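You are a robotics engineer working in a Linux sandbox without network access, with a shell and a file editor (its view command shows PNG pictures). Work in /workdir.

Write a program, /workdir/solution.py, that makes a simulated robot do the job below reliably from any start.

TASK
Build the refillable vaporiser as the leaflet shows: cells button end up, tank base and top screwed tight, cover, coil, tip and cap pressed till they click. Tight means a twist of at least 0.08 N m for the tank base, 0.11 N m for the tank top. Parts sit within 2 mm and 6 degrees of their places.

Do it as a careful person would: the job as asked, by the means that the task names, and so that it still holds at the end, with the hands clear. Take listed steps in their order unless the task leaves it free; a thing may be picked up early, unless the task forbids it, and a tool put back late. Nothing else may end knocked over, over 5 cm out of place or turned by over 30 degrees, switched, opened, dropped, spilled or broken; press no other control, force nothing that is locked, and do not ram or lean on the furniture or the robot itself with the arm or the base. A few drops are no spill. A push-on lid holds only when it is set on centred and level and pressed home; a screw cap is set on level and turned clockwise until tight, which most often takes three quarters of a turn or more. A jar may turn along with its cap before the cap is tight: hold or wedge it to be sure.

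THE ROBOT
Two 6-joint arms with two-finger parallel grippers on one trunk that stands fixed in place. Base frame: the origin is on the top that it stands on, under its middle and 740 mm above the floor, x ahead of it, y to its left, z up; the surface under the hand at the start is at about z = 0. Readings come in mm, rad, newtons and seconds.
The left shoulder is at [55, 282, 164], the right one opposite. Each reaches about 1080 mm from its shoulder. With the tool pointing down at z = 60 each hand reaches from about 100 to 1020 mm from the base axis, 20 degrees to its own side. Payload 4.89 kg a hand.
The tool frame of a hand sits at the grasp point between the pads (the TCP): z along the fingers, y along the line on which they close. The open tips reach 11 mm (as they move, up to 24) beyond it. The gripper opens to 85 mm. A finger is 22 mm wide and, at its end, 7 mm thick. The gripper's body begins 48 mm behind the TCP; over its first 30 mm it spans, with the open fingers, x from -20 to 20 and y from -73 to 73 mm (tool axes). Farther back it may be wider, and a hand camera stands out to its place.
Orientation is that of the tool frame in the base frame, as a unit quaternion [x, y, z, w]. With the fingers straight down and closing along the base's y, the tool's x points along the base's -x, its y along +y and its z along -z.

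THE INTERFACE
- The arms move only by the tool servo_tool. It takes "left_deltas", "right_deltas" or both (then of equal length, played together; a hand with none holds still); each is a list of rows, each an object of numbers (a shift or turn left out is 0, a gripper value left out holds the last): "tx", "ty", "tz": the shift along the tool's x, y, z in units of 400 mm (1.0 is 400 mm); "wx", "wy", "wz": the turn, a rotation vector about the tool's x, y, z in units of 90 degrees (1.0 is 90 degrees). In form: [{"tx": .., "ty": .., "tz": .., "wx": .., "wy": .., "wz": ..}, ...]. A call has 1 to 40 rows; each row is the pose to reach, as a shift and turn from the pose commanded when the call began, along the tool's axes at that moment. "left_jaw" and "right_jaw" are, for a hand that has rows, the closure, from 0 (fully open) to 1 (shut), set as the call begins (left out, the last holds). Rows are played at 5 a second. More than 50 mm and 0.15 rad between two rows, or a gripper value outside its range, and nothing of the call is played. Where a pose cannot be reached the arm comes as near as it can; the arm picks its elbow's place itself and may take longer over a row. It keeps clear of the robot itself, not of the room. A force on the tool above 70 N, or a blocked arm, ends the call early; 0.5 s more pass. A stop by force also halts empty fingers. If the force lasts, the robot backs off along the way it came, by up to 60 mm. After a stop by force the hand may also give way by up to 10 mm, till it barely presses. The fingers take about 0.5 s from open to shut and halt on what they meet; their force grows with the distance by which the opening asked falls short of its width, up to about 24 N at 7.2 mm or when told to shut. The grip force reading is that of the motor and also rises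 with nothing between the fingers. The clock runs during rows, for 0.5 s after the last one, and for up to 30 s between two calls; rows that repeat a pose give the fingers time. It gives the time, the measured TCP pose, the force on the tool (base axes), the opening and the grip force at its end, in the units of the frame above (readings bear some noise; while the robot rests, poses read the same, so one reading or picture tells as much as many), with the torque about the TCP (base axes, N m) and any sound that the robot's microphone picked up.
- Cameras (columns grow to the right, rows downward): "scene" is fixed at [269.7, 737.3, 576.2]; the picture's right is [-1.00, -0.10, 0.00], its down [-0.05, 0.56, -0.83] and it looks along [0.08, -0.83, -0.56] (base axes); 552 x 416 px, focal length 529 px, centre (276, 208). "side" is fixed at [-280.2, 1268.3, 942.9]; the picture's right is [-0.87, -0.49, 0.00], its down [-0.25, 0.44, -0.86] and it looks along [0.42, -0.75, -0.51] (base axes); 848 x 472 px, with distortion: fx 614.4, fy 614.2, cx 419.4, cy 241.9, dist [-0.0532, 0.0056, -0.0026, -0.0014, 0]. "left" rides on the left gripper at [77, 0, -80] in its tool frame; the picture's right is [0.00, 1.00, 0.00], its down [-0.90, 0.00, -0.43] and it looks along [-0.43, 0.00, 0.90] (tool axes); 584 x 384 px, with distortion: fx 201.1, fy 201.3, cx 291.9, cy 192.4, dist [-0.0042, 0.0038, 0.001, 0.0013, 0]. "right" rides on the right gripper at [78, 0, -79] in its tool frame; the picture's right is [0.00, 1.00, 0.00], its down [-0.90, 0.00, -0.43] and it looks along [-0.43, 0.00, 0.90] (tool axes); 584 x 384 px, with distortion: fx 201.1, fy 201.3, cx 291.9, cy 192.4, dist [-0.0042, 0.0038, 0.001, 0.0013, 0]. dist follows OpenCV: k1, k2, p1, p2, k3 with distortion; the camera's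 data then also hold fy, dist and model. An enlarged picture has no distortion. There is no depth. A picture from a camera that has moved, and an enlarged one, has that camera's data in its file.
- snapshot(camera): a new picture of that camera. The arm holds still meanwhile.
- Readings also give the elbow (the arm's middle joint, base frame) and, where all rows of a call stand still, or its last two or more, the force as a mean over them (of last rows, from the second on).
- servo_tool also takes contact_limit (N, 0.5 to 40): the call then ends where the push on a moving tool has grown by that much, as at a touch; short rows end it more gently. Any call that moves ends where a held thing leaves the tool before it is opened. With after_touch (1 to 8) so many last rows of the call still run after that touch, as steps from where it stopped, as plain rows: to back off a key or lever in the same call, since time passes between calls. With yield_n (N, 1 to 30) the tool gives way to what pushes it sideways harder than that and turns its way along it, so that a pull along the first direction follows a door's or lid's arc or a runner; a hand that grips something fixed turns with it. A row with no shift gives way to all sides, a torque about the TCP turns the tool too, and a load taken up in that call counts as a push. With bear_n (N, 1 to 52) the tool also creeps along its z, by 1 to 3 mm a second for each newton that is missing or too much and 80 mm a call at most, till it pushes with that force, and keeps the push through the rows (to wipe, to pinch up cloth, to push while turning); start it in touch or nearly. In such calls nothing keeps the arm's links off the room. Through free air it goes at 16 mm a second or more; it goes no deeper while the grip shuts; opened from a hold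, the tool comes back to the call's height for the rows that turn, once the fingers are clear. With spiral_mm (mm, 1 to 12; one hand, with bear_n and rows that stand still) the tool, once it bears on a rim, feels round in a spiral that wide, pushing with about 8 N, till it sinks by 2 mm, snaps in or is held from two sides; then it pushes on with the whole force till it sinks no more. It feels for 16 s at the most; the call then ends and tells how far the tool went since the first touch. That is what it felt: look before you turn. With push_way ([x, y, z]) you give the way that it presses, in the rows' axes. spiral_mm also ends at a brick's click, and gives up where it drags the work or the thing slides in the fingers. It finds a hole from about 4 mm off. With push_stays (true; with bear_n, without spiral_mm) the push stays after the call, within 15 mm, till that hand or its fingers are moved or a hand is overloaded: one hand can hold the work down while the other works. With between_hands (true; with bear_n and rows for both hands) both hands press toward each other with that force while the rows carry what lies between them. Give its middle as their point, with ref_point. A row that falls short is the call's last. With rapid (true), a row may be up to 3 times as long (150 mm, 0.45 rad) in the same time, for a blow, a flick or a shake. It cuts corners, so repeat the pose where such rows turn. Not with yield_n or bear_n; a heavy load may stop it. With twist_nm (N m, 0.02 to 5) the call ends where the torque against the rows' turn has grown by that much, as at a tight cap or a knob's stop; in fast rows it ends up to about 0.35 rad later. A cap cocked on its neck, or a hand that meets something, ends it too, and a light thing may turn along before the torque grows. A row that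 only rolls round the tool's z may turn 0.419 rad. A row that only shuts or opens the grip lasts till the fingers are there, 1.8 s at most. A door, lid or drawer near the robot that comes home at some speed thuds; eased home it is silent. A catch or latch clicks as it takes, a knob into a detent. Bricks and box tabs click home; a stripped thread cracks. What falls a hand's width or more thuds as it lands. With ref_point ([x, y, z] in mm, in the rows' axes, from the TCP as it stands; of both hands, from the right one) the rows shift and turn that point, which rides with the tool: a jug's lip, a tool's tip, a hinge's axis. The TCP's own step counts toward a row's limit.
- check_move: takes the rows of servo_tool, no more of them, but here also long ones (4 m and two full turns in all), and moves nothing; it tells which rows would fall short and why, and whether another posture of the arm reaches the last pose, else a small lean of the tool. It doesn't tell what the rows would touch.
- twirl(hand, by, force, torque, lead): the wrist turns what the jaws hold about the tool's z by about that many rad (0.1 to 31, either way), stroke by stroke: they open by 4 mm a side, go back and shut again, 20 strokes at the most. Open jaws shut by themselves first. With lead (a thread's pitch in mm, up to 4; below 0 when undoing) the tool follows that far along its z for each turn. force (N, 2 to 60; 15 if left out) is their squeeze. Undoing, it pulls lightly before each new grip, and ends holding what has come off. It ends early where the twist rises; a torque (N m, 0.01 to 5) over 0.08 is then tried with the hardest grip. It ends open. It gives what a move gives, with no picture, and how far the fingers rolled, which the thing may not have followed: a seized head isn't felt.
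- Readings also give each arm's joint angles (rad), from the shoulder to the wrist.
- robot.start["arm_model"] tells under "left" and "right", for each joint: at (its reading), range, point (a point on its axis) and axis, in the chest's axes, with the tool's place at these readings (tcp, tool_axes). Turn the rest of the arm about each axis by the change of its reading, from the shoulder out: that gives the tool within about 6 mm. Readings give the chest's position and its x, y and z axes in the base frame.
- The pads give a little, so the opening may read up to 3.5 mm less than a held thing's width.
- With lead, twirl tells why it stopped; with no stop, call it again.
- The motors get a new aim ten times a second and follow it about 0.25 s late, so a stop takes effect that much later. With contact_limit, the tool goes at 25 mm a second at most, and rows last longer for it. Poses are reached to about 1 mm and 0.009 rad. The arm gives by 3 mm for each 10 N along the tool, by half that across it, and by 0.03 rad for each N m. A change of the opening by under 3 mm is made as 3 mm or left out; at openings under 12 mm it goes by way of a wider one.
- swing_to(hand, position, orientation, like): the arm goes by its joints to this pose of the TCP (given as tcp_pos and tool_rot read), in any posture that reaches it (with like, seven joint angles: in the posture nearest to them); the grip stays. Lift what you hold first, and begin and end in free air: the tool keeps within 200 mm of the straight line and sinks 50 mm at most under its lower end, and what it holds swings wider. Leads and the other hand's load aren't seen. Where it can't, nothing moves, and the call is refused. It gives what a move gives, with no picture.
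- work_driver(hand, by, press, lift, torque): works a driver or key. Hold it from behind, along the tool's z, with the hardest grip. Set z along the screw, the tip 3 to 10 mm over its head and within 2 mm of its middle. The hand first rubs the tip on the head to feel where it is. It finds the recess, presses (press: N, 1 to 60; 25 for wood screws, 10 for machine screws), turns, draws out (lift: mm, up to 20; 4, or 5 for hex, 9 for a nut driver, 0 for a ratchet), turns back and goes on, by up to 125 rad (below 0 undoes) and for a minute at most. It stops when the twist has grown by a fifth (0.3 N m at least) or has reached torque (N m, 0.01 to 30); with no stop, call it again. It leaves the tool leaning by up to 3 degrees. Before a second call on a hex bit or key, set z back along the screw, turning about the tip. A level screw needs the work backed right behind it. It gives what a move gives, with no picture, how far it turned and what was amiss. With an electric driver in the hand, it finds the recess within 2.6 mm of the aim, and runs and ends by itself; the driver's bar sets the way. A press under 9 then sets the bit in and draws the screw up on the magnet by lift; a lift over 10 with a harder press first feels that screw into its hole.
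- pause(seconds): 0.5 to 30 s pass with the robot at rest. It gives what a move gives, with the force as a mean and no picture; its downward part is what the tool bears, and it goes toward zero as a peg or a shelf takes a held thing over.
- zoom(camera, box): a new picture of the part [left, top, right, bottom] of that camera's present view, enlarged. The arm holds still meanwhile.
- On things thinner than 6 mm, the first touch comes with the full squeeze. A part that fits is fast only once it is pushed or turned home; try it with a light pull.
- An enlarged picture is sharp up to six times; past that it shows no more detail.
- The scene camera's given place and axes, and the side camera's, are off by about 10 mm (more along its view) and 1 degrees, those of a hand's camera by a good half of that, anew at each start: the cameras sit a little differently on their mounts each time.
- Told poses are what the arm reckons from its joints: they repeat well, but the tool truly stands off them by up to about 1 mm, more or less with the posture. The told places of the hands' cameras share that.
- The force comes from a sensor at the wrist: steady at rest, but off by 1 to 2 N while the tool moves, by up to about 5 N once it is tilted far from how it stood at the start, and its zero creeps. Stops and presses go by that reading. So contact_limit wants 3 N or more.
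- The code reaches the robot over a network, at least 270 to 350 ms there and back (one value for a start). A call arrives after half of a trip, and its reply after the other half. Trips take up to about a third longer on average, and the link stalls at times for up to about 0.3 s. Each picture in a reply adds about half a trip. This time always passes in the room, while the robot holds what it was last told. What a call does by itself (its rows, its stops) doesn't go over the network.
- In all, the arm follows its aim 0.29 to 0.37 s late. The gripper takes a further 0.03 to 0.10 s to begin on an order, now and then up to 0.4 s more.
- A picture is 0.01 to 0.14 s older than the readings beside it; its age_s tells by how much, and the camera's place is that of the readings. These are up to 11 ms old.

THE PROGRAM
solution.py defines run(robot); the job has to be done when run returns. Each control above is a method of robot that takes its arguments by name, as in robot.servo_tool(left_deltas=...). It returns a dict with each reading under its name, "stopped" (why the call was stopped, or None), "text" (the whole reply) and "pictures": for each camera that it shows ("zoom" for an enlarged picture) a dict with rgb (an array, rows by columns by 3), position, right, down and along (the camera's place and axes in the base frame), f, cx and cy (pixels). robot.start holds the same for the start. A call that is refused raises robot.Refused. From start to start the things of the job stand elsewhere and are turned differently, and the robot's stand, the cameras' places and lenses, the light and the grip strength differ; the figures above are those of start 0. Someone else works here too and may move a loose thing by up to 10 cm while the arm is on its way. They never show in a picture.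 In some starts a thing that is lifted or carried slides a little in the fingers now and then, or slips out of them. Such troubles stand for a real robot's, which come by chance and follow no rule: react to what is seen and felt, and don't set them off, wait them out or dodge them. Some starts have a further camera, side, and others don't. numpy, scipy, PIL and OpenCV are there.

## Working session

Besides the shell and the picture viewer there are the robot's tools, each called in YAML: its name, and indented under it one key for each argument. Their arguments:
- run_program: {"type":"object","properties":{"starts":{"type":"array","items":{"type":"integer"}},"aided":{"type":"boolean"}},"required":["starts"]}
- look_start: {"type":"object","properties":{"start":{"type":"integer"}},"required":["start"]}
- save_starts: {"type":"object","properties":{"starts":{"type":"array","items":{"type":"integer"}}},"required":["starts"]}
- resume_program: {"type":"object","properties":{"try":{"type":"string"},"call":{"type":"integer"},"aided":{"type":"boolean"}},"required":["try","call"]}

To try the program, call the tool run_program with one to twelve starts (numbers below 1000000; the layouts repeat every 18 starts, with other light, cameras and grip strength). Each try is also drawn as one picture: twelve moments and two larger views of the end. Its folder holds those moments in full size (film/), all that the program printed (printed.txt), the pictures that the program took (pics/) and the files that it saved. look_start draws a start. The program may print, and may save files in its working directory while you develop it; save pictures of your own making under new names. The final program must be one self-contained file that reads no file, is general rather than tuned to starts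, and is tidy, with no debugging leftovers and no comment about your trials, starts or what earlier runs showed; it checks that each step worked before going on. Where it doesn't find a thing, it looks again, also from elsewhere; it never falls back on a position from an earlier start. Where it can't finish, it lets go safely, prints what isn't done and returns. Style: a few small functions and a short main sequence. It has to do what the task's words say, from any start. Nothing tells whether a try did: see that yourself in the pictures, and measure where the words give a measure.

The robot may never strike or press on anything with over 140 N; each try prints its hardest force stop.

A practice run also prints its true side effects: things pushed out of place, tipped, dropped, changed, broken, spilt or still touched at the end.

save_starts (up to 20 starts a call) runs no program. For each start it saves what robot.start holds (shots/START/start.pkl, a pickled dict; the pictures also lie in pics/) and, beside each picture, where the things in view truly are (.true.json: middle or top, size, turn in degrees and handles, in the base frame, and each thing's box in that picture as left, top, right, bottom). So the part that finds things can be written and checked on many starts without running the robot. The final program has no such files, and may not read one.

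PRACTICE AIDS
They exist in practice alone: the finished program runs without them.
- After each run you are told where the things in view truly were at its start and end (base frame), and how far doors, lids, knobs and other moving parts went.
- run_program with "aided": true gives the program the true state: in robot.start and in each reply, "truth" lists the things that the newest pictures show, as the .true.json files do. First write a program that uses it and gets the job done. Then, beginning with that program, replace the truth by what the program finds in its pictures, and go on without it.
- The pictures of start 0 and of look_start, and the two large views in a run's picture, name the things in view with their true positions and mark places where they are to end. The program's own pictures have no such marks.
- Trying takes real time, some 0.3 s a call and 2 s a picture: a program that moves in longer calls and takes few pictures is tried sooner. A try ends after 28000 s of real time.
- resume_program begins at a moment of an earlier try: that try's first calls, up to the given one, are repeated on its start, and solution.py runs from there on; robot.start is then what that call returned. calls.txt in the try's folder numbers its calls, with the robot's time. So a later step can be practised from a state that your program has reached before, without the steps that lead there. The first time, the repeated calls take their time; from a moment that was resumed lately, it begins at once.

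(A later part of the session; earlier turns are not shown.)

```bash
cd /workdir; cat > layouts.py <<'E'
import json,glob,pickle,numpy as np
for s in range(18):
    th={}
    for c in ['scene','left','right','side']:
        try: d=json.load(open(f'shots/{s}/pics/000_{c}.true.json'))
        except: continue
        for t in d['things']:
            th[(t['name'],tuple(t['centre']))]=t
    st=pickle.load(open(f'shots/{s}/start.pkl','rb'))
    print('== start',s, st['left_tcp_pos'],st['right_tcp_pos'],list(st['pictures']), 'scene',st['pictures']['scene']['position'],st['pictures']['scene']['rgb'].shape,st['pictures']['left']['rgb'].shape,st['pictures']['left']['f'], st['chest position'])
    for k,t in sorted(th.items()):
        if t['name']=='dosing plunger': continue
        print('   ',t['name'],t['centre'],t['size'],t['yaw'],t['tilt'],t['foot_top_z'])
E
python3 layouts.py
```

```text
== start 0 [490.9, 271.7, 360.0] [461.8, -109.7, 374.4] ['scene', 'right', 'left', 'side'] scene [269.7 737.3 576.2] (416, 552, 3) (384, 584, 3) 201.1 [-0.0, 0.2, 164.1]
    air ring [334.0, -79.0, 17.0] [31.0, 31.0, 7.0] -89.0 1 [13.0, 21.0]
    battery cell [287.0, 39.0, 33.0] [18.0, 18.0, 65.0] -77.0 0 [0.0, 65.0]
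    battery cell [327.0, 284.0, 33.0] [18.0, 18.0, 65.0] 132.0 0 [0.0, 65.0]
    cell cover [447.0, 291.0, 8.0] [51.0, 32.0, 16.0] -8.0 0 [0.0, 16.0]
    drip tip [105.0, -83.0, 8.0] [15.0, 15.0, 22.0] 130.0 90 [0.0, 15.0]
    dust cap [233.0, -22.0, 7.0] [21.0, 21.0, 14.0] 60.0 0 [0.0, 14.0]
    heating coil [405.0, 29.0, 6.0] [12.0, 12.0, 27.0] -63.0 90 [0.0, 12.0]
    leaflet [618.0, 68.0, 133.0] [420.0, 193.0, 265.0] -94.0 0 [0.0, 265.0]
    seal ring [334.0, -131.0, 16.0] [29.0, 29.0, 4.0] -90.0 0 [14.0, 18.0]
    tank base [245.0, -107.0, 15.0] [30.0, 30.0, 30.0] 160.0 0 [0.0, 31.0]
    tank top [467.0, -205.0, 12.0] [30.0, 30.0, 24.0] 139.0 0 [0.0, 24.0]
    tank tube [252.0, 110.0, 13.0] [28.0, 28.0, 26.0] 132.0 0 [0.0, 26.0]
    vaporiser body [365.0, 113.0, 38.0] [84.0, 32.0, 76.0] 58.0 0 [0.0, 76.0]
== start 1 [622.2, 356.9, 279.2] [540.7, -149.1, 296.0] ['scene', 'right', 'left', 'side'] scene [ 84.3 770.3 673.8] (416, 552, 3) (384, 584, 3) 201.1 [0.0, 0.1, 164.0]
    air ring [334.0, -79.0, 17.0] [31.0, 31.0, 7.0] -90.0 0 [14.0, 21.0]
    battery cell [329.0, 11.0, 33.0] [18.0, 18.0, 65.0] 93.0 0 [0.0, 65.0]
    battery cell [425.0, 213.0, 33.0] [18.0, 18.0, 65.0] -91.0 0 [0.0, 65.0]
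    cell cover [214.0, 199.0, 8.0] [51.0, 32.0, 16.0] -77.0 0 [0.0, 16.0]
    drip tip [234.0, 15.0, 8.0] [15.0, 15.0, 22.0] -9.0 90 [0.0, 15.0]
    dust cap [269.0, -71.0, 7.0] [21.0, 21.0, 14.0] -162.0 0 [0.0, 14.0]
    heating coil [290.0, 100.0, 6.0] [12.0, 12.0, 27.0] 17.0 90 [0.0, 12.0]
    leaflet [594.0, 117.0, 133.0] [420.0, 193.0, 265.0] -86.0 0 [0.0, 265.0]
    seal ring [334.0, -131.0, 16.0] [29.0, 29.0, 4.0] -90.0 0 [14.0, 18.0]
    tank base [376.0, -287.0, 15.0] [30.0, 30.0, 30.0] -95.0 0 [0.0, 31.0]
    tank top [429.0, 10.0, 12.0] [30.0, 30.0, 24.0] -152.0 0 [0.0, 24.0]
    tank tube [470.0, -156.0, 13.0] [28.0, 28.0, 26.0] 4.0 0 [0.0, 26.0]
    vaporiser body [407.0, 107.0, 38.0] [84.0, 32.0, 76.0] 155.0 0 [0.0, 76.0]
== start 2 [621.3, 224.8, 276.0] [622.7, -333.9, 323.1] ['scene', 'right', 'left', 'side'] scene [239.3 672.4 665.6] (416, 552, 3) (384, 584, 3) 201.1 [0.1, 0.1, 163.9]
    air ring [334.0, -79.0, 17.0] [31.0, 31.0, 7.0] -90.0 0 [14.0, 21.0]
    battery cell [272.0, 200.0, 33.0] [18.0, 18.0, 65.0] 115.0 0 [0.0, 65.0]
    battery cell [408.0, 95.0, 33.0] [18.0, 18.0, 65.0] -95.0 0 [0.0, 65.0]
    cell cover [447.0, -12.0, 8.0] [51.0, 32.0, 16.0] 94.0 0 [0.0, 16.0]
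    drip tip [364.0, 141.0, 8.0] [15.0, 15.0, 22.0] -123.0 90 [0.0, 15.0]
    dust cap [274.0, -237.0, 7.0] [21.0, 21.0, 14.0] 28.0 0 [0.0, 14.0]
    heating coil [300.0, 27.0, 6.0] [12.0, 12.0, 27.0] -60.0 90 [0.0, 12.0]
    leaflet [614.0, 41.0, 133.0] [420.0, 193.0, 265.0] -89.0 0 [0.0, 265.0]
    seal ring [334.0, -131.0, 16.0] [29.0, 29.0, 4.0] -90.0 0 [14.0, 18.0]
    tank base [353.0, -220.0, 15.0] [30.0, 30.0, 30.0] -71.0 0 [0.0, 31.0]
    tank top [574.0, -209.0, 12.0] [30.0, 30.0, 24.0] -86.0 0 [0.0, 24.0]
    tank tube [470.0, 67.0, 13.0] [28.0, 28.0, 26.0] -39.0 0 [0.0, 26.0]
    vaporiser body [256.0, 112.0, 38.0] [84.0, 32.0, 76.0] -58.0 0 [0.0, 76.0]
== start 3 [642.8, 388.5, 328.1] [516.9, -217.5, 358.6] ['scene', 'right', 'left', 'side'] scene [-98.8   4.8 824.1] (416, 552, 3) (384, 584, 3) 201.1 [0.1, -0.1, 164.1]
    air ring [334.0, -179.0, 17.0] [31.0, 31.0, 7.0] -90.0 0 [14.0, 21.0]
    battery cell [371.0, -109.0, 33.0] [18.0, 18.0, 65.0] 137.0 0 [0.0, 65.0]
    battery cell [468.0, 135.0, 33.0] [18.0, 18.0, 65.0] 92.0 0 [0.0, 65.0]
    cell cover [289.0, 217.0, 8.0] [51.0, 32.0, 16.0] -134.0 0 [0.0, 16.0]
    drip tip [234.0, -217.0, 8.0] [15.0, 15.0, 22.0] 50.0 90 [0.0, 15.0]
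    dust cap [285.0, -34.0, 7.0] [21.0, 21.0, 14.0] 38.0 0 [0.0, 14.0]
    heating coil [166.0, -203.0, 6.0] [12.0, 12.0, 27.0] 15.0 90 [0.0, 12.0]
    leaflet [608.0, 565.0, 133.0] [420.0, 193.0, 265.0] -90.0 0 [0.0, 265.0]
    seal ring [334.0, -231.0, 16.0] [29.0, 29.0, 4.0] -90.0 0 [14.0, 18.0]
    tank base [304.0, 138.0, 15.0] [30.0, 30.0, 30.0] -164.0 0 [0.0, 31.0]
    tank top [479.0, 81.0, 12.0] [30.0, 30.0, 24.0] 163.0 0 [0.0, 24.0]
    tank tube [323.0, -371.0, 13.0] [28.0, 28.0, 26.0] -66.0 0 [0.0, 26.0]
    vaporiser body [365.0, -15.0, 38.0] [84.0, 32.0, 76.0] -148.0 0 [0.0, 76.0]
== start 4 [466.5, 84.3, 371.4] [587.8, -380.9, 354.2] ['scene', 'right', 'left', 'side'] scene [ -8.9 695.7 627.2] (416, 552, 3) (384, 584, 3) 201.1 [-0.2, -0.0, 164.0]
    air ring [284.0, -129.0, 17.0] [31.0, 31.0, 7.0] -90.0 0 [14.0, 21.0]
    battery cell [252.0, 212.0, 33.0] [18.0, 18.0, 65.0] 112.0 0 [0.0, 65.0]
    battery cell [278.0, 0.0, 33.0] [18.0, 18.0, 65.0] -154.0 0 [0.0, 65.0]
    cell cover [157.0, -4.0, 8.0] [51.0, 32.0, 16.0] -89.0 0 [0.0, 16.0]
    drip tip [232.0, -275.0, 8.0] [15.0, 15.0, 22.0] -100.0 90 [0.0, 15.0]
    dust cap [310.0, -72.0, 7.0] [21.0, 21.0, 14.0] -146.0 0 [0.0, 14.0]
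    heating coil [315.0, -258.0, 6.0] [12.0, 12.0, 27.0] 74.0 90 [-1.0, 13.0]
    leaflet [549.0, 43.0, 133.0] [420.0, 193.0, 265.0] -89.0 0 [0.0, 265.0]
    seal ring [284.0, -181.0, 16.0] [29.0, 29.0, 4.0] -90.0 0 [14.0, 18.0]
    tank base [183.0, -168.0, 15.0] [30.0, 30.0, 30.0] 97.0 0 [0.0, 31.0]
    tank top [224.0, -110.0, 12.0] [30.0, 30.0, 24.0] -159.0 0 [0.0, 24.0]
    tank tube [172.0, 215.0, 13.0] [28.0, 28.0, 26.0] -78.0 0 [0.0, 26.0]
    vaporiser body [351.0, 21.0, 38.0] [84.0, 32.0, 76.0] 108.0 0 [0.0, 76.0]
== start 5 [576.4, 400.5, 353.5] [555.8, -74.2, 334.2] ['scene', 'right', 'left', 'side'] scene [468.9 552.  986.2] (416, 552, 3) (384, 584, 3) 201.1 [-0.0, -0.0, 163.9]
    air ring [234.0, -179.0, 17.0] [31.0, 31.0, 7.0] -90.0 0 [14.0, 21.0]
    battery cell [180.0, 22.0, 33.0] [18.0, 18.0, 65.0] -130.0 0 [0.0, 65.0]
    battery cell [353.0, 190.0, 33.0] [18.0, 18.0, 65.0] -129.0 0 [0.0, 65.0]
    cell cover [320.0, -1.0, 8.0] [51.0, 32.0, 16.0] -95.0 0 [0.0, 16.0]
    drip tip [310.0, -88.0, 8.0] [15.0, 15.0, 22.0] -151.0 90 [0.0, 15.0]
    dust cap [134.0, -241.0, 7.0] [21.0, 21.0, 14.0] -64.0 0 [0.0, 14.0]
    heating coil [140.0, -28.0, 6.0] [12.0, 12.0, 27.0] 118.0 90 [0.0, 12.0]
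    leaflet [508.0, 565.0, 133.0] [420.0, 193.0, 265.0] -90.0 0 [0.0, 265.0]
    leaflet [530.0, -51.0, 133.0] [420.0, 193.0, 265.0] -89.0 0 [0.0, 265.0]
    seal ring [234.0, -231.0, 16.0] [29.0, 29.0, 4.0] -90.0 0 [14.0, 18.0]
    tank base [260.0, -310.0, 15.0] [30.0, 30.0, 30.0] 129.0 0 [0.0, 31.0]
    tank top [74.0, -55.0, 12.0] [30.0, 30.0, 24.0] -170.0 0 [0.0, 24.0]
    tank tube [256.0, -43.0, 13.0] [28.0, 28.0, 26.0] 100.0 0 [0.0, 26.0]
    vaporiser body [162.0, 196.0, 38.0] [84.0, 32.0, 76.0] 148.0 0 [0.0, 76.0]
== start 6 [463.5, 102.6, 361.1] [579.1, -367.8, 362.8] ['scene', 'right', 'left', 'side'] scene [197.1 714.8 646.1] (416, 552, 3) (384, 584, 3) 201.1 [0.1, -0.1, 164.0]
    air ring [284.0, -179.0, 17.0] [31.0, 31.0, 7.0] -90.0 0 [14.0, 21.0]
    battery cell [247.0, 39.0, 33.0] [18.0, 18.0, 65.0] 138.0 0 [0.0, 65.0]
    battery cell [392.0, 53.0, 33.0] [18.0, 18.0, 65.0] -155.0 0 [0.0, 65.0]
    cell cover [169.0, 149.0, 8.0] [51.0, 32.0, 16.0] 77.0 0 [0.0, 16.0]
    drip tip [212.0, -99.0, 8.0] [15.0, 15.0, 22.0] -180.0 90 [0.0, 15.0]
    dust cap [166.0, -228.0, 7.0] [21.0, 21.0, 14.0] 143.0 0 [0.0, 14.0]
    heating coil [209.0, -139.0, 6.0] [12.0, 12.0, 27.0] -84.0 90 [0.0, 12.0]
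    leaflet [555.0, 71.0, 133.0] [420.0, 193.0, 265.0] -93.0 0 [0.0, 265.0]
    seal ring [284.0, -231.0, 16.0] [29.0, 29.0, 4.0] -90.0 0 [14.0, 18.0]
    tank base [75.0, -222.0, 15.0] [30.0, 30.0, 30.0] -87.0 0 [0.0, 31.0]
    tank top [351.0, 4.0, 12.0] [30.0, 30.0, 24.0] 111.0 0 [0.0, 24.0]
    tank tube [257.0, 115.0, 13.0] [28.0, 28.0, 26.0] -103.0 0 [0.0, 26.0]
    vaporiser body [375.0, -109.0, 38.0] [84.0, 32.0, 76.0] 126.0 0 [0.0, 76.0]
== start 7 [466.7, 86.7, 362.1] [616.5, -479.6, 298.0] ['scene', 'right', 'left', 'side'] scene [  11.1 -133.8 1065.9] (416, 552, 3) (384, 584, 3) 201.1 [0.1, -0.1, 164.1]
    air ring [284.0, -229.0, 17.0] [31.0, 31.0, 7.0] -90.0 0 [14.0, 21.0]
    battery cell [214.0, 96.0, 33.0] [18.0, 18.0, 65.0] 111.0 0 [0.0, 65.0]
    battery cell [388.0, 10.0, 33.0] [18.0, 18.0, 65.0] -75.0 0 [0.0, 65.0]
    cell cover [346.0, -57.0, 8.0] [51.0, 32.0, 16.0] 32.0 0 [0.0, 16.0]
    drip tip [166.0, -191.0, 8.0] [15.0, 15.0, 22.0] -119.0 90 [0.0, 15.0]
    dust cap [270.0, -456.0, 7.0] [21.0, 21.0, 14.0] 73.0 0 [0.0, 14.0]
    heating coil [151.0, -380.0, 6.0] [12.0, 12.0, 27.0] 56.0 90 [0.0, 12.0]
    leaflet [555.0, -7.0, 133.0] [420.0, 193.0, 265.0] -83.0 0 [0.0, 265.0]
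    seal ring [284.0, -281.0, 16.0] [29.0, 29.0, 4.0] -90.0 0 [14.0, 18.0]
    tank base [254.0, -2.0, 15.0] [30.0, 30.0, 30.0] -172.0 0 [0.0, 31.0]
    tank top [236.0, -152.0, 12.0] [30.0, 30.0, 24.0] -179.0 0 [0.0, 24.0]
    tank tube [269.0, 62.0, 13.0] [28.0, 28.0, 26.0] -67.0 0 [0.0, 26.0]
    vaporiser body [160.0, 22.0, 38.0] [84.0, 32.0, 76.0] 24.0 0 [0.0, 76.0]
== start 8 [567.1, 350.1, 334.3] [542.3, -143.1, 371.0] ['scene', 'right', 'left', 'side'] scene [-101.   -33.7 1032.8] (416, 552, 3) (384, 584, 3) 201.1 [0.0, -0.0, 164.0]
    air ring [234.0, -79.0, 17.0] [31.0, 31.0, 7.0] -90.0 0 [14.0, 21.0]
    battery cell [98.0, 59.0, 33.0] [18.0, 18.0, 65.0] 161.0 0 [0.0, 65.0]
    battery cell [338.0, 213.0, 33.0] [18.0, 18.0, 65.0] -79.0 0 [0.0, 65.0]
    cell cover [189.0, 36.0, 8.0] [51.0, 32.0, 16.0] -138.0 0 [0.0, 16.0]
    drip tip [198.0, -214.0, 8.0] [15.0, 15.0, 22.0] -9.0 90 [0.0, 15.0]
    dust cap [424.0, -186.0, 7.0] [21.0, 21.0, 14.0] 96.0 0 [0.0, 14.0]
    heating coil [48.0, 114.0, 6.0] [12.0, 12.0, 27.0] -63.0 90 [0.0, 12.0]
    leaflet [508.0, 87.0, 133.0] [420.0, 193.0, 265.0] -95.0 0 [0.0, 265.0]
    leaflet [508.0, 665.0, 133.0] [420.0, 193.0, 265.0] -90.0 0 [0.0, 265.0]
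    seal ring [234.0, -131.0, 16.0] [29.0, 29.0, 4.0] -90.0 0 [14.0, 18.0]
    tank base [148.0, -43.0, 15.0] [30.0, 30.0, 30.0] -57.0 0 [0.0, 31.0]
    tank top [126.0, -107.0, 12.0] [30.0, 30.0, 24.0] 49.0 0 [0.0, 24.0]
    tank tube [247.0, 336.0, 13.0] [28.0, 28.0, 26.0] 142.0 0 [0.0, 26.0]
    vaporiser body [186.0, 156.0, 38.0] [84.0, 32.0, 76.0] 126.0 0 [0.0, 76.0]
== start 9 [560.4, -27.4, 321.9] [334.1, -337.5, 277.4] ['scene', 'right', 'left', 'side'] scene [489.7 571.6 799.8] (416, 552, 3) (384, 584, 3) 201.1 [0.0, 0.1, 163.9]
    air ring [234.0, -79.0, 17.0] [31.0, 31.0, 7.0] -90.0 0 [14.0, 21.0]
    battery cell [238.0, 39.0, 33.0] [18.0, 18.0, 65.0] -85.0 0 [0.0, 65.0]
    battery cell [286.0, 327.0, 9.0] [18.0, 18.0, 65.0] 179.0 90 [-2.0, 20.0]
    cell cover [10.0, 197.0, 8.0] [51.0, 32.0, 16.0] -30.0 0 [0.0, 16.0]
    drip tip [188.0, -114.0, 8.0] [15.0, 15.0, 22.0] -32.0 90 [0.0, 15.0]
    dust cap [137.0, -164.0, 7.0] [21.0, 21.0, 14.0] 20.0 0 [0.0, 14.0]
    heating coil [222.0, -221.0, 6.0] [12.0, 12.0, 27.0] 61.0 90 [0.0, 12.0]
    leaflet [517.0, 8.0, 133.0] [420.0, 193.0, 265.0] -93.0 0 [0.0, 265.0]
    seal ring [234.0, -131.0, 16.0] [29.0, 29.0, 4.0] -90.0 0 [14.0, 18.0]
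    tank base [119.0, -231.0, 15.0] [30.0, 30.0, 30.0] -50.0 0 [0.0, 31.0]
    tank top [298.0, 57.0, 12.0] [30.0, 30.0, 24.0] -154.0 0 [0.0, 24.0]
    tank tube [122.0, 98.0, 13.0] [28.0, 28.0, 26.0] 102.0 0 [0.0, 26.0]
    vaporiser body [25.0, -204.0, 38.0] [84.0, 32.0, 76.0] 71.0 0 [0.0, 76.0]
== start 10 [331.1, 512.8, 360.4] [472.3, 45.6, 305.4] ['scene', 'right', 'left', 'side'] scene [  -3.9   34.3 1030.6] (416, 552, 3) (384, 584, 3) 201.1 [0.0, -0.1, 164.0]
    air ring [234.0, -79.0, 17.0] [31.0, 31.0, 7.0] -90.0 0 [14.0, 21.0]
    battery cell [180.0, -54.0, 33.0] [18.0, 18.0, 65.0] -34.0 0 [0.0, 65.0]
    battery cell [258.0, 316.0, 33.0] [18.0, 18.0, 65.0] -73.0 0 [0.0, 65.0]
    cell cover [266.0, 126.0, 8.0] [51.0, 32.0, 16.0] -10.0 0 [0.0, 16.0]
    drip tip [198.0, 137.0, 8.0] [15.0, 15.0, 22.0] -26.0 90 [0.0, 15.0]
    dust cap [156.0, 13.0, 7.0] [21.0, 21.0, 14.0] 139.0 0 [0.0, 14.0]
    heating coil [129.0, 104.0, 6.0] [12.0, 12.0, 27.0] 47.0 90 [0.0, 12.0]
    leaflet [513.0, 90.0, 133.0] [420.0, 193.0, 265.0] -84.0 0 [0.0, 265.0]
    seal ring [234.0, -131.0, 16.0] [29.0, 29.0, 4.0] -90.0 0 [14.0, 18.0]
    tank base [178.0, -113.0, 15.0] [30.0, 30.0, 30.0] 6.0 0 [0.0, 31.0]
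    tank top [203.0, 66.0, 12.0] [30.0, 30.0, 24.0] -27.0 0 [0.0, 24.0]
    tank tube [220.0, -234.0, 13.0] [28.0, 28.0, 26.0] 144.0 0 [0.0, 26.0]
    vaporiser body [338.0, 322.0, 38.0] [84.0, 32.0, 76.0] 129.0 0 [0.0, 76.0]
== start 11 [387.8, -26.8, 372.0] [485.6, -514.5, 361.9] ['scene', 'right', 'left', 'side'] scene [523.7 385.3 844.7] (416, 552, 3) (384, 584, 3) 201.1 [-0.1, -0.0, 164.0]
    air ring [334.0, -179.0, 17.0] [31.0, 31.0, 7.0] -90.0 0 [14.0, 21.0]
    battery cell [459.0, 108.0, 33.0] [18.0, 18.0, 65.0] -117.0 0 [0.0, 65.0]
    battery cell [475.0, 158.0, 33.0] [18.0, 18.0, 65.0] -156.0 0 [0.0, 65.0]
    cell cover [190.0, -90.0, 8.0] [51.0, 32.0, 16.0] -138.0 0 [0.0, 16.0]
    drip tip [486.0, -146.0, 8.0] [15.0, 15.0, 22.0] -17.0 90 [0.0, 15.0]
    dust cap [277.0, -215.0, 7.0] [21.0, 21.0, 14.0] 57.0 0 [0.0, 14.0]
    heating coil [447.0, -71.0, 6.0] [12.0, 12.0, 27.0] -135.0 90 [-2.0, 15.0]
    leaflet [617.0, 16.0, 133.0] [420.0, 193.0, 265.0] -90.0 0 [0.0, 265.0]
    seal ring [334.0, -231.0, 16.0] [29.0, 29.0, 4.0] -90.0 0 [14.0, 18.0]
    tank base [402.0, -94.0, 15.0] [30.0, 30.0, 30.0] 103.0 180 [0.0, 31.0]
    tank top [259.0, -333.0, 12.0] [30.0, 30.0, 24.0] -19.0 0 [0.0, 24.0]
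    tank tube [445.0, -7.0, 13.0] [28.0, 28.0, 26.0] 102.0 0 [0.0, 26.0]
    vaporiser body [183.0, 63.0, 38.0] [84.0, 32.0, 76.0] -155.0 0 [0.0, 76.0]
== start 12 [467.4, 83.1, 356.9] [424.5, -367.3, 268.8] ['scene', 'right', 'left', 'side'] scene [127.6 606.6 669.2] (416, 552, 3) (384, 584, 3) 201.1 [0.0, -0.0, 164.2]
    air ring [234.0, -179.0, 17.0] [31.0, 31.0, 7.0] -90.0 0 [14.0, 21.0]
    battery cell [165.0, -83.0, 33.0] [18.0, 18.0, 65.0] 99.0 0 [0.0, 65.0]
    battery cell [230.0, 151.0, 33.0] [18.0, 18.0, 65.0] -22.0 0 [0.0, 65.0]
    cell cover [102.0, 106.0, 8.0] [51.0, 32.0, 16.0] 52.0 0 [0.0, 16.0]
    drip tip [139.0, -181.0, 8.0] [15.0, 15.0, 22.0] -85.0 90 [0.0, 15.0]
    dust cap [-29.0, -207.0, 7.0] [21.0, 21.0, 14.0] -95.0 0 [0.0, 14.0]
    heating coil [158.0, -291.0, 6.0] [12.0, 12.0, 27.0] -56.0 90 [0.0, 12.0]
    leaflet [505.0, 13.0, 133.0] [420.0, 193.0, 265.0] -97.0 0 [0.0, 265.0]
    seal ring [234.0, -231.0, 16.0] [29.0, 29.0, 4.0] -90.0 0 [14.0, 18.0]
    tank base [291.0, -87.0, 15.0] [30.0, 30.0, 30.0] 62.0 0 [0.0, 31.0]
    tank top [83.0, -189.0, 12.0] [30.0, 30.0, 24.0] -52.0 0 [0.0, 24.0]
    tank tube [100.0, -102.0, 13.0] [28.0, 28.0, 26.0] -90.0 0 [0.0, 26.0]
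    vaporiser body [277.0, 17.0, 38.0] [84.0, 32.0, 76.0] 28.0 0 [0.0, 76.0]
== start 13 [444.1, 343.0, 337.9] [388.3, -6.0, 354.8] ['scene', 'right', 'left', 'side'] scene [-130.2  126.3 1031.4] (416, 552, 3) (384, 584, 3) 201.1 [0.1, -0.1, 163.9]
    air ring [234.0, -129.0, 17.0] [31.0, 31.0, 7.0] -90.0 0 [14.0, 21.0]
    battery cell [230.0, 37.0, 33.0] [18.0, 18.0, 65.0] 166.0 0 [0.0, 65.0]
    battery cell [324.0, 183.0, 33.0] [18.0, 18.0, 65.0] -22.0 0 [0.0, 65.0]
    cell cover [341.0, 278.0, 8.0] [51.0, 32.0, 16.0] -141.0 0 [0.0, 16.0]
    drip tip [173.0, 44.0, 8.0] [15.0, 15.0, 22.0] 41.0 90 [0.0, 15.0]
    dust cap [131.0, 57.0, 7.0] [21.0, 21.0, 14.0] -89.0 0 [0.0, 14.0]
    heating coil [206.0, -48.0, 6.0] [12.0, 12.0, 27.0] -129.0 90 [0.0, 12.0]
    leaflet [505.0, 41.0, 133.0] [420.0, 193.0, 265.0] -90.0 0 [0.0, 265.0]
    seal ring [234.0, -181.0, 16.0] [29.0, 29.0, 4.0] -90.0 0 [14.0, 18.0]
    tank base [144.0, -321.0, 15.0] [30.0, 30.0, 30.0] -63.0 0 [0.0, 31.0]
    tank top [284.0, -45.0, 12.0] [30.0, 30.0, 24.0] -86.0 0 [0.0, 24.0]
    tank tube [67.0, -92.0, 13.0] [28.0, 28.0, 26.0] -34.0 0 [0.0, 26.0]
    vaporiser body [146.0, 162.0, 38.0] [84.0, 32.0, 76.0] -122.0 0 [0.0, 76.0]
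== start 14 [474.6, -6.0, 279.9] [342.6, -444.6, 363.5] ['scene', 'right', 'left', 'side'] scene [ 73.5 600.8 648.9] (416, 552, 3) (384, 584, 3) 201.1 [0.1, -0.0, 163.9]
    air ring [234.0, -129.0, 17.0] [31.0, 31.0, 7.0] -90.0 0 [14.0, 21.0]
    battery cell [202.0, 141.0, 33.0] [18.0, 18.0, 65.0] 145.0 0 [0.0, 65.0]
    battery cell [266.0, 61.0, 33.0] [18.0, 18.0, 65.0] -29.0 0 [0.0, 65.0]
    cell cover [51.0, 97.0, 8.0] [51.0, 32.0, 16.0] -81.0 0 [0.0, 16.0]
    drip tip [124.0, -56.0, 8.0] [15.0, 15.0, 22.0] -22.0 90 [0.0, 15.0]
    dust cap [362.0, 42.0, 7.0] [21.0, 21.0, 14.0] 85.0 0 [0.0, 14.0]
    heating coil [193.0, 115.0, 6.0] [12.0, 12.0, 27.0] 2.0 90 [-2.0, 14.0]
    leaflet [528.0, -2.0, 133.0] [420.0, 193.0, 265.0] -89.0 0 [0.0, 265.0]
    seal ring [234.0, -181.0, 16.0] [29.0, 29.0, 4.0] -90.0 0 [14.0, 18.0]
    tank base [242.0, -46.0, 15.0] [30.0, 30.0, 30.0] -92.0 0 [0.0, 31.0]
    tank top [282.0, 12.0, 12.0] [30.0, 30.0, 24.0] 160.0 0 [0.0, 24.0]
    tank tube [146.0, 187.0, 13.0] [28.0, 28.0, 26.0] -13.0 0 [0.0, 26.0]
    vaporiser body [148.0, -269.0, 38.0] [84.0, 32.0, 76.0] 39.0 0 [0.0, 76.0]
== start 15 [462.6, 103.7, 363.6] [474.8, -299.1, 277.3] ['scene', 'right', 'left', 'side'] scene [247.8 582.2 705.6] (416, 552, 3) (384, 584, 3) 201.1 [-0.1, -0.1, 164.1]
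    air ring [284.0, -179.0, 17.0] [31.0, 31.0, 7.0] -90.0 0 [14.0, 21.0]
    battery cell [194.0, -168.0, 33.0] [18.0, 18.0, 65.0] -82.0 0 [0.0, 65.0]
    battery cell [206.0, 216.0, 33.0] [18.0, 18.0, 65.0] -77.0 0 [0.0, 65.0]
    cell cover [124.0, 88.0, 8.0] [51.0, 32.0, 16.0] 2.0 0 [0.0, 16.0]
    drip tip [392.0, -113.0, 8.0] [15.0, 15.0, 22.0] 84.0 90 [0.0, 15.0]
    dust cap [354.0, -18.0, 7.0] [21.0, 21.0, 14.0] 106.0 0 [0.0, 14.0]
    heating coil [349.0, -344.0, 6.0] [12.0, 12.0, 27.0] 128.0 90 [0.0, 12.0]
    leaflet [573.0, -31.0, 133.0] [420.0, 193.0, 265.0] -94.0 0 [0.0, 265.0]
    seal ring [284.0, -231.0, 16.0] [29.0, 29.0, 4.0] -90.0 0 [14.0, 18.0]
    tank base [225.0, -274.0, 15.0] [30.0, 30.0, 30.0] -87.0 0 [0.0, 31.0]
    tank top [291.0, -91.0, 12.0] [30.0, 30.0, 24.0] 75.0 0 [0.0, 24.0]
    tank tube [408.0, -24.0, 13.0] [28.0, 28.0, 26.0] 26.0 0 [0.0, 26.0]
    vaporiser body [219.0, -21.0, 38.0] [84.0, 32.0, 76.0] -122.0 0 [0.0, 76.0]
== start 16 [468.2, 79.5, 364.4] [565.4, -423.1, 296.2] ['scene', 'right', 'left', 'side'] scene [244.5 653.8 765.7] (416, 552, 3) (384, 584, 3) 201.1 [0.2, 0.1, 164.0]
    air ring [234.0, -179.0, 17.0] [31.0, 31.0, 7.0] -90.0 0 [14.0, 21.0]
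    battery cell [107.0, 53.0, 33.0] [18.0, 18.0, 65.0] 53.0 0 [0.0, 65.0]
    battery cell [318.0, 223.0, 33.0] [18.0, 18.0, 65.0] 138.0 0 [0.0, 65.0]
    cell cover [73.0, -67.0, 8.0] [51.0, 32.0, 16.0] 146.0 0 [0.0, 16.0]
    drip tip [277.0, -89.0, 8.0] [15.0, 15.0, 22.0] 8.0 90 [0.0, 15.0]
    dust cap [430.0, -268.0, 7.0] [21.0, 21.0, 14.0] -16.0 0 [0.0, 14.0]
    heating coil [110.0, -4.0, 6.0] [12.0, 12.0, 27.0] -76.0 90 [0.0, 12.0]
    leaflet [487.0, 3.0, 133.0] [420.0, 193.0, 265.0] -92.0 0 [0.0, 265.0]
    seal ring [234.0, -231.0, 16.0] [29.0, 29.0, 4.0] -86.0 1 [14.0, 18.0]
    tank base [334.0, -63.0, 15.0] [30.0, 30.0, 30.0] -54.0 0 [0.0, 31.0]
    tank top [202.0, -35.0, 12.0] [30.0, 30.0, 24.0] -171.0 0 [0.0, 24.0]
    tank tube [26.0, -145.0, 13.0] [28.0, 28.0, 26.0] 98.0 0 [0.0, 26.0]
    vaporiser body [268.0, 42.0, 38.0] [84.0, 32.0, 76.0] -45.0 0 [0.0, 76.0]
== start 17 [524.0, 200.3, 359.6] [558.7, -209.8, 332.1] ['scene', 'right', 'left', 'side'] scene [350.  765.6 701.8] (416, 552, 3) (384, 584, 3) 201.1 [0.0, -0.1, 164.0]
    air ring [284.0, -79.0, 17.0] [31.0, 31.0, 7.0] -90.0 0 [14.0, 21.0]
    battery cell [267.0, 285.0, 33.0] [18.0, 18.0, 65.0] 126.0 0 [0.0, 65.0]
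    battery cell [303.0, 141.0, 33.0] [18.0, 18.0, 65.0] -132.0 0 [0.0, 65.0]
    cell cover [95.0, -84.0, 8.0] [51.0, 32.0, 16.0] -55.0 0 [0.0, 16.0]
    drip tip [91.0, 57.0, 8.0] [15.0, 15.0, 22.0] 142.0 90 [0.0, 15.0]
    dust cap [338.0, 20.0, 7.0] [21.0, 21.0, 14.0] 99.0 0 [0.0, 14.0]
    heating coil [181.0, -11.0, 6.0] [12.0, 12.0, 27.0] -119.0 90 [0.0, 12.0]
    leaflet [559.0, -3.0, 133.0] [420.0, 193.0, 265.0] -91.0 0 [0.0, 265.0]
    seal ring [284.0, -131.0, 16.0] [29.0, 29.0, 4.0] -90.0 0 [14.0, 18.0]
    tank base [403.0, -4.0, 15.0] [30.0, 30.0, 30.0] 18.0 0 [0.0, 31.0]
    tank top [196.0, -90.0, 12.0] [30.0, 30.0, 24.0] -118.0 0 [0.0, 24.0]
    tank tube [367.0, 73.0, 13.0] [28.0, 28.0, 26.0] 57.0 0 [0.0, 26.0]
    vaporiser body [232.0, 103.0, 38.0] [84.0, 32.0, 76.0] -104.0 0 [0.0, 76.0]
```

```bash
cd /workdir; cat > solution.py <<'E'
import numpy as np, cv2
from scipy.spatial.transform import Rotation as Rot

def save(name, pic):
    cv2.imwrite(name+'.png', cv2.cvtColor(np.asarray(pic['rgb']), cv2.COLOR_RGB2BGR))

def run(robot):
    print([a for a in dir(robot) if not a.startswith('_')])
    s = robot.start
    print(s.get('truth'))
    # left camera looks at the leaflet
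    R = Rot.from_euler('y', -25, degrees=True) * Rot.from_quat([0,1,0,0])
    r = robot.swing_to(hand='right', position=[420,-350,380], orientation=[0,1,0,0])
    print(r['text'])
    r = robot.swing_to(hand='left', position=[440,80,230], orientation=list(R.as_quat()))
    print(r['text'])
    r = robot.snapshot(camera='left')
    print(r['text'], r.keys())
    for i,box in enumerate([[100,0,484,256],[100,0,292,128],[292,0,484,128],[100,100,292,228],[292,100,484,228]]):
        r = robot.zoom(camera='left', box=box)
        print(r['text'], {k:(v if k!='rgb' else v.shape) for k,v in r['pictures']['zoom'].items()})
E
```

```text
(no output)
```

run_program:
  starts: [0]
  aided: true

```text
start 0: the program ran to its end; ended at 7 s after 8 calls; force stops 0; side effects: none; picture: runs/002_start0/film.png
truly, at the start (base frame, mm): vaporiser body middle [365.0, 113.0, 38.0], turned 58.0 degrees; battery cell middle [327.0, 284.0, 33.0], turned 132.0 degrees; battery cell middle [287.0, 39.0, 33.0], turned -77.0 degrees; air ring middle [334.0, -79.0, 17.0], turned -89.0 degrees; seal ring middle [334.0, -131.0, 16.0], turned -90.0 degrees; tank tube middle [252.0, 110.0, 13.0], turned 132.0 degrees; cell cover middle [447.0, 291.0, 8.0], turned -8.0 degrees; tank base middle [245.0, -107.0, 15.0], turned 160.0 degrees; heating coil middle [405.0, 29.0, 6.0], turned -63.0 degrees; tank top middle [467.0, -205.0, 12.0], turned 139.0 degrees; drip tip middle [105.0, -83.0, 8.0], turned 130.0 degrees; dust cap middle [233.0, -22.0, 7.0], turned 60.0 degrees; dosing plunger middle [384.0, 406.0, 63.0], turned -90.0 degrees; dosing plunger middle [384.0, 450.0, 63.0], turned -90.0 degrees; leaflet middle [618.0, 68.0, 133.0], turned -94.0 degrees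; dosing plunger middle [384.0, 494.0, 63.0], turned -90.0 degrees
truly, at the end (base frame, mm): vaporiser body middle [365.0, 113.0, 38.0], turned 58.0 degrees; battery cell middle [327.0, 284.0, 33.0], turned 132.0 degrees; battery cell middle [287.0, 39.0, 33.0], turned -77.0 degrees; air ring middle [334.0, -79.0, 17.0], turned -89.0 degrees; seal ring middle [334.0, -131.0, 16.0], turned -90.0 degrees; tank tube middle [252.0, 110.0, 13.0], turned 132.0 degrees; cell cover middle [447.0, 291.0, 8.0], turned -8.0 degrees; tank base middle [245.0, -107.0, 15.0], turned 160.0 degrees; heating coil middle [405.0, 29.0, 6.0], turned -63.0 degrees; tank top middle [467.0, -205.0, 12.0], turned 139.0 degrees; drip tip middle [105.0, -83.0, 8.0], turned 130.0 degrees; dust cap middle [233.0, -22.0, 7.0], turned 60.0 degrees; leaflet middle [618.0, 68.0, 133.0], turned -94.0 degrees; dosing plunger middle [384.0, 406.0, 63.0], turned -90.0 degrees; dosing plunger middle [384.0, 450.0, 63.0], turned -90.0 degrees; thumb nut middle [294.0, 415.0, 9.0], turned -90.0 degrees
85, -0.353, 0.0, 1.772, 1.421, 1.566, -0.185]
right_elbow: [-83.1, -385.9, 563.0]
chest position: [-0.0, 0.2, 164.1]
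chest axes: [[1.0, -0.0002, 0.0], [0.0002, 1.0, 0.0], [0.0, 0.0, 1.0]]
t: 3.8
left_tcp_pos: [440.0, 80.2, 229.5]
left_tool_rot: [0.0, 0.976, -0.001, 0.218]
left_contact_force: [-0.1, 0.2, 0.6]
left_torque: [-0.03, 0.05, -0.02]
left_gripper_width: 85.1
left_gripper_force: 0.0
left_joint angles: [0.576, -0.061, 0.0, 2.1, 2.416, 1.805, 0.531]
left_elbow: [34.8, 428.0, 587.8]
right_tcp_pos: [420.1, -350.2, 380.2]
right_tool_rot: [0.0, 1.0, 0.0, 0.0]
right_contact_force: [0.3, 0.3, -0.1]
right_torque: [-0.02, 0.03, -0.01]
right_gripper_width: 85.1
right_gripper_force: 0.0
right_joint angles: [-0.183, -0.351, 0.0, 1.772, 1.419, 1.571, -0.183]
right_elbow: [-83.0, -386.9, 563.0]
chest position: [-0.0, 0.2, 164.1]
chest axes: [[1.0, 0.0, 0.0], [0.0, 1.0, 0.0], [0.0, 0.0, 1.0]]
taken dict_keys(['stopped', 'text', 'taken', 'truth', 'pictures'])
1.50 times; it has an f, cx and cy of its own {'position': array([335.2,  80.1, 269.3]), 'right': array([ 0.0022,  1.    , -0.0016]), 'down': array([ 6.339e-01, -1.000e-04,  7.734e-01]), 'along': array([ 0.7734, -0.0027, -0.6339]), 'f': 302.2, 'cx': 292.9, 'cy': 289.6, 'age_s': 0.046, 'rgb': (385, 584, 3)}
3.00 times; it has an f, cx and cy of its own {'position': array([335.2,  80.1, 269.3]), 'right': array([ 0.0022,  1.    , -0.0016]), 'down': array([ 6.339e-01, -1.000e-04,  7.735e-01]), 'along': array([ 0.7734, -0.0027, -0.6339]), 'f': 603.3, 'cx': 580.9, 'cy': 578.2, 'age_s': 0.051, 'rgb': (385, 584, 3)}
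3.00 times; it has an f, cx and cy of its own {'position': array([335.2,  80.1, 269.3]), 'right': array([ 0.0022,  1.    , -0.0015]), 'down': array([ 6.339e-01, -2.000e-04,  7.734e-01]), 'along': array([ 0.7734, -0.0027, -0.6339]), 'f': 603.3, 'cx': 5.0, 'cy': 578.2, 'age_s': 0.046, 'rgb': (385, 584, 3)}
3.00 times; it has an f, cx and cy of its own {'position': array([335.2,  80.1, 269.3]), 'right': array([ 0.0022,  1.    , -0.0015]), 'down': array([ 6.339e-01, -1.000e-04,  7.734e-01]), 'along': array([ 0.7734, -0.0027, -0.6339]), 'f': 602.9, 'cx': 580.8, 'cy': 278.3, 'age_s': 0.051, 'rgb': (385, 584, 3)}
3.01 times; it has an f, cx and cy of its own {'position': array([335.2,  80.1, 269.3]), 'right': array([ 0.0022,  1.    , -0.0015]), 'down': array([ 6.339e-01, -1.000e-04,  7.734e-01]), 'along': array([ 0.7734, -0.0027, -0.6339]), 'f': 605.1, 'cx': 3.7, 'cy': 278.1, 'age_s': 0.023, 'rgb': (385, 584, 3)}
```

```bash
cd /workdir; ls -R runs/002_start0; head -c 5000 runs/002_start0/printed.txt; cat runs/002_start0/calls.txt
```

```text
runs/002_start0:
calls.txt
film
film.png
pics
printed.txt
solution.py

runs/002_start0/film:
00_0s.png
01_0s.png
02_0s.png
03_5s.png
04_5s.png
05_5s.png
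06_5s.png
07_5s.png
08_5s.png
09_7s.png
10_7s.png
11_7s.png

runs/002_start0/pics:
000_left.json
000_left.png
000_right.json
000_right.png
000_scene.json
000_scene.png
000_side.json
000_side.png
003_left.json
003_left.png
004_zoom.json
004_zoom.png
005_zoom.json
005_zoom.png
006_zoom.json
006_zoom.png
008_zoom.json
008_zoom.png
009_zoom.json
009_zoom.png
['Refused', 'start']
[{'name': 'vaporiser body', 'centre': [365.0, 113.0, 38.0], 'size': [84.0, 32.0, 76.0], 'yaw': 58.0, 'tilt': 0, 'foot_top_z': [0.0, 76.0]}, {'name': 'battery cell', 'centre': [327.0, 284.0, 33.0], 'size': [18.0, 18.0, 65.0], 'yaw': 132.0, 'tilt': 0, 'foot_top_z': [0.0, 65.0]}, {'name': 'battery cell', 'centre': [287.0, 39.0, 33.0], 'size': [18.0, 18.0, 65.0], 'yaw': -77.0, 'tilt': 0, 'foot_top_z': [0.0, 65.0]}, {'name': 'air ring', 'centre': [334.0, -79.0, 17.0], 'size': [31.0, 31.0, 7.0], 'yaw': -89.0, 'tilt': 1, 'foot_top_z': [13.0, 21.0]}, {'name': 'seal ring', 'centre': [334.0, -131.0, 16.0], 'size': [29.0, 29.0, 4.0], 'yaw': -90.0, 'tilt': 0, 'foot_top_z': [14.0, 18.0]}, {'name': 'tank tube', 'centre': [252.0, 110.0, 13.0], 'size': [28.0, 28.0, 26.0], 'yaw': 132.0, 'tilt': 0, 'foot_top_z': [0.0, 26.0]}, {'name': 'cell cover', 'centre': [447.0, 291.0, 8.0], 'size': [51.0, 32.0, 16.0], 'yaw': -8.0, 'tilt': 0, 'foot_top_z': [0.0, 16.0]}, {'name': 'tank base', 'centre': [245.0, -107.0, 15.0], 'size': [30.0, 30.0, 30.0], 'yaw': 160.0, 'tilt': 0, 'foot_top_z': [0.0, 31.0]}, {'name': 'heating coil', 'centre': [405.0, 29.0, 6.0], 'size': [12.0, 12.0, 27.0], 'yaw': -63.0, 'tilt': 90, 'foot_top_z': [0.0, 12.0]}, {'name': 'tank top', 'centre': [467.0, -205.0, 12.0], 'size': [30.0, 30.0, 24.0], 'yaw': 139.0, 'tilt': 0, 'foot_top_z': [0.0, 24.0]}, {'name': 'drip tip', 'centre': [105.0, -83.0, 8.0], 'size': [15.0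, 15.0, 22.0], 'yaw': 130.0, 'tilt': 90, 'foot_top_z': [0.0, 15.0]}, {'name': 'dust cap', 'centre': [233.0, -22.0, 7.0], 'size': [21.0, 21.0, 14.0], 'yaw': 60.0, 'tilt': 0, 'foot_top_z': [0.0, 14.0]}, {'name': 'dosing plunger', 'centre': [384.0, 406.0, 63.0], 'size': [22.0, 22.0, 114.0], 'yaw': -90.0, 'tilt': 0, 'foot_top_z': [6.0, 120.0]}, {'name': 'dosing plunger', 'centre': [384.0, 450.0, 63.0], 'size': [22.0, 22.0, 114.0], 'yaw': -90.0, 'tilt': 0, 'foot_top_z': [6.0, 120.0]}, {'name': 'leaflet', 'centre': [618.0, 68.0, 133.0], 'size': [420.0, 193.0, 265.0], 'yaw': -94.0, 'tilt': 0, 'foot_top_z': [0.0, 265.0]}, {'name': 'dosing plunger', 'centre': [384.0, 494.0, 63.0], 'size': [22.0, 22.0, 114.0], 'yaw': -90.0, 'tilt': 0, 'foot_top_z': [6.0, 120.0]}]
t: 1.7
left_tcp_pos: [490.9, 271.5, 359.9]
left_tool_rot: [0.001, 1.0, -0.001, 0.0]
left_contact_force: [-0.6, 0.0, -0.2]
left_torque: [-0.01, -0.09, 0.0]
left_gripper_width: 85.1
left_gripper_force: 0.1
left_joint angles: [0.033, -0.133, 0.0, 1.662, 1.529, 1.569, 0.031]
left_elbow: [3.0, 415.0, 585.0]
right_tcp_pos: [420.2, -350.2, 380.2]
right_tool_rot: [0.0, 1.0, 0.002, 0.001]
right_contact_force: [0.4, 0.2, 0.3]
right_torque: [-0.01, 0.05, 0.0]
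right_gripper_width: 85.1
right_gripper_force: 0.0
right_joint angles: [-0.185, -0.353, 0.0, 1.772, 1.421, 1.566, -0.185]
right_elbow: [-83.1, -385.9, 563.0]
chest position: [-0.0, 0.2, 164.1]
chest axes: [[1.0, -0.0002, 0.0], [0.0002, 1.0, 0.0], [0.0, 0.0, 1.0]]
t: 3.8
left_tcp_pos: [440.0, 80.2, 229.5]
left_tool_rot: [0.0, 0.976, -0.001, 0.218]
left_contact_force: [-0.1, 0.2, 0.6]
left_torque: [-0.03, 0.05, -0.02]
left_gripper_width: 85.1
left_gripper_force: 0.0
left_joint angles: [0.576, -0.061, 0.0, 2.1, 2.416, 1.805, 0.531]
left_elbow: [34.8, 428.0, 587.8]
right_tcp_pos: [420.1, -350.2, 380.2]
right_tool_rot: [0.0, 1.0, 0.0, 0.0]
right_contact_force: [0.3, 0.3, -0.1]
right_torque: [-0.02, 0.03, -0.01]
right_gripper_width: 85.1
right_gripper_force: 0.0
right_joint angles: [-0.183, -0.351, 0.0, 1.772, 1.419, 1.571, -0.183]
right_elbow: [-83.0, -386.9, 563.0]
chest position: [-0.0, 0.2, 164.1]
chest axes: [[1.0, 0.0, 0.0], [0.0, 1.0, 0.0], [0.0, 0.0, 1.0]]
taken dict_keys(['stopped', 'text', 'taken', 'truth', 'pictures'])
1.50 times; it has an f, cx and cy of its own {'position': array([335.2,  80.1, 269.3]), 'right': array([ 0.0022,  1.    , -0.0016]), 'down': array([ 6.339e-01, -1.000e-04,  7.734e-01]), 'along': array([ 0.7734, -0.0027, -0.6339]), 'f': 302.2, 'cx': 292.9, 'cy': 289.6, 'age_s': 0.046, 'rgb': (385, 584, 3)}
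3.00 times; it has an f, cx and cy of its own {'position': array([335.2,  80.1, 269.3]), 'right': array([ 0.0022,  1.    , -0.0016]), 'down': array([ 6.339e-01, -1.000e-04,  7.735e-01]), 'along': array([ 0.7734, -0.0027, -0.6339]), 'f': 603.3, 'cx': 580.9, 'cy': 578.2, 'age_s': 0.051, 'rgb': (385, 584, 3)}
3.00 times; it has an f, cx and cy of its own {'position': array([335.2,  80.1, 269.3]), 'right': array([ 0.0022,  1.    , -0.0015]), 'down': array([ 6.339e-01, -2.000e-04,  7.734e-01]), 'along': array([ 0.7734, -0.0027, -0.6339]), 'f': 603.3, 'cx': 5.0, 'cy': 578.2, 'age_s': 0.046, 'rgb': (385, 584, 3)}
3.00 times; it has an f, cx and cy of its own {'position': array([335.2,  80.1, 269.3]), 'right': array([ 0.0022,  1.    , -0.0015]), 'down': array([ 6.339e-01, -1.000e-04,  7.734e-01]), 'along': array([ 0.7734, -0.0027, -0.6339]), 'f': 602.9, 'cx': 580.8, 'cy': 278.3, 'age_s': 0.051, 'rgb': (385, 584, 3)}
3.01 times; it has an f, cx and cy of its own {'position': array(1 1.7 s swing_to
2 3.8 s swing_to
3 4.1 s snapshot
4 4.5 s zoom
5 5.0 s zoom
6 5.4 s zoom
7 5.8 s zoom
8 6.3 s zoom
```

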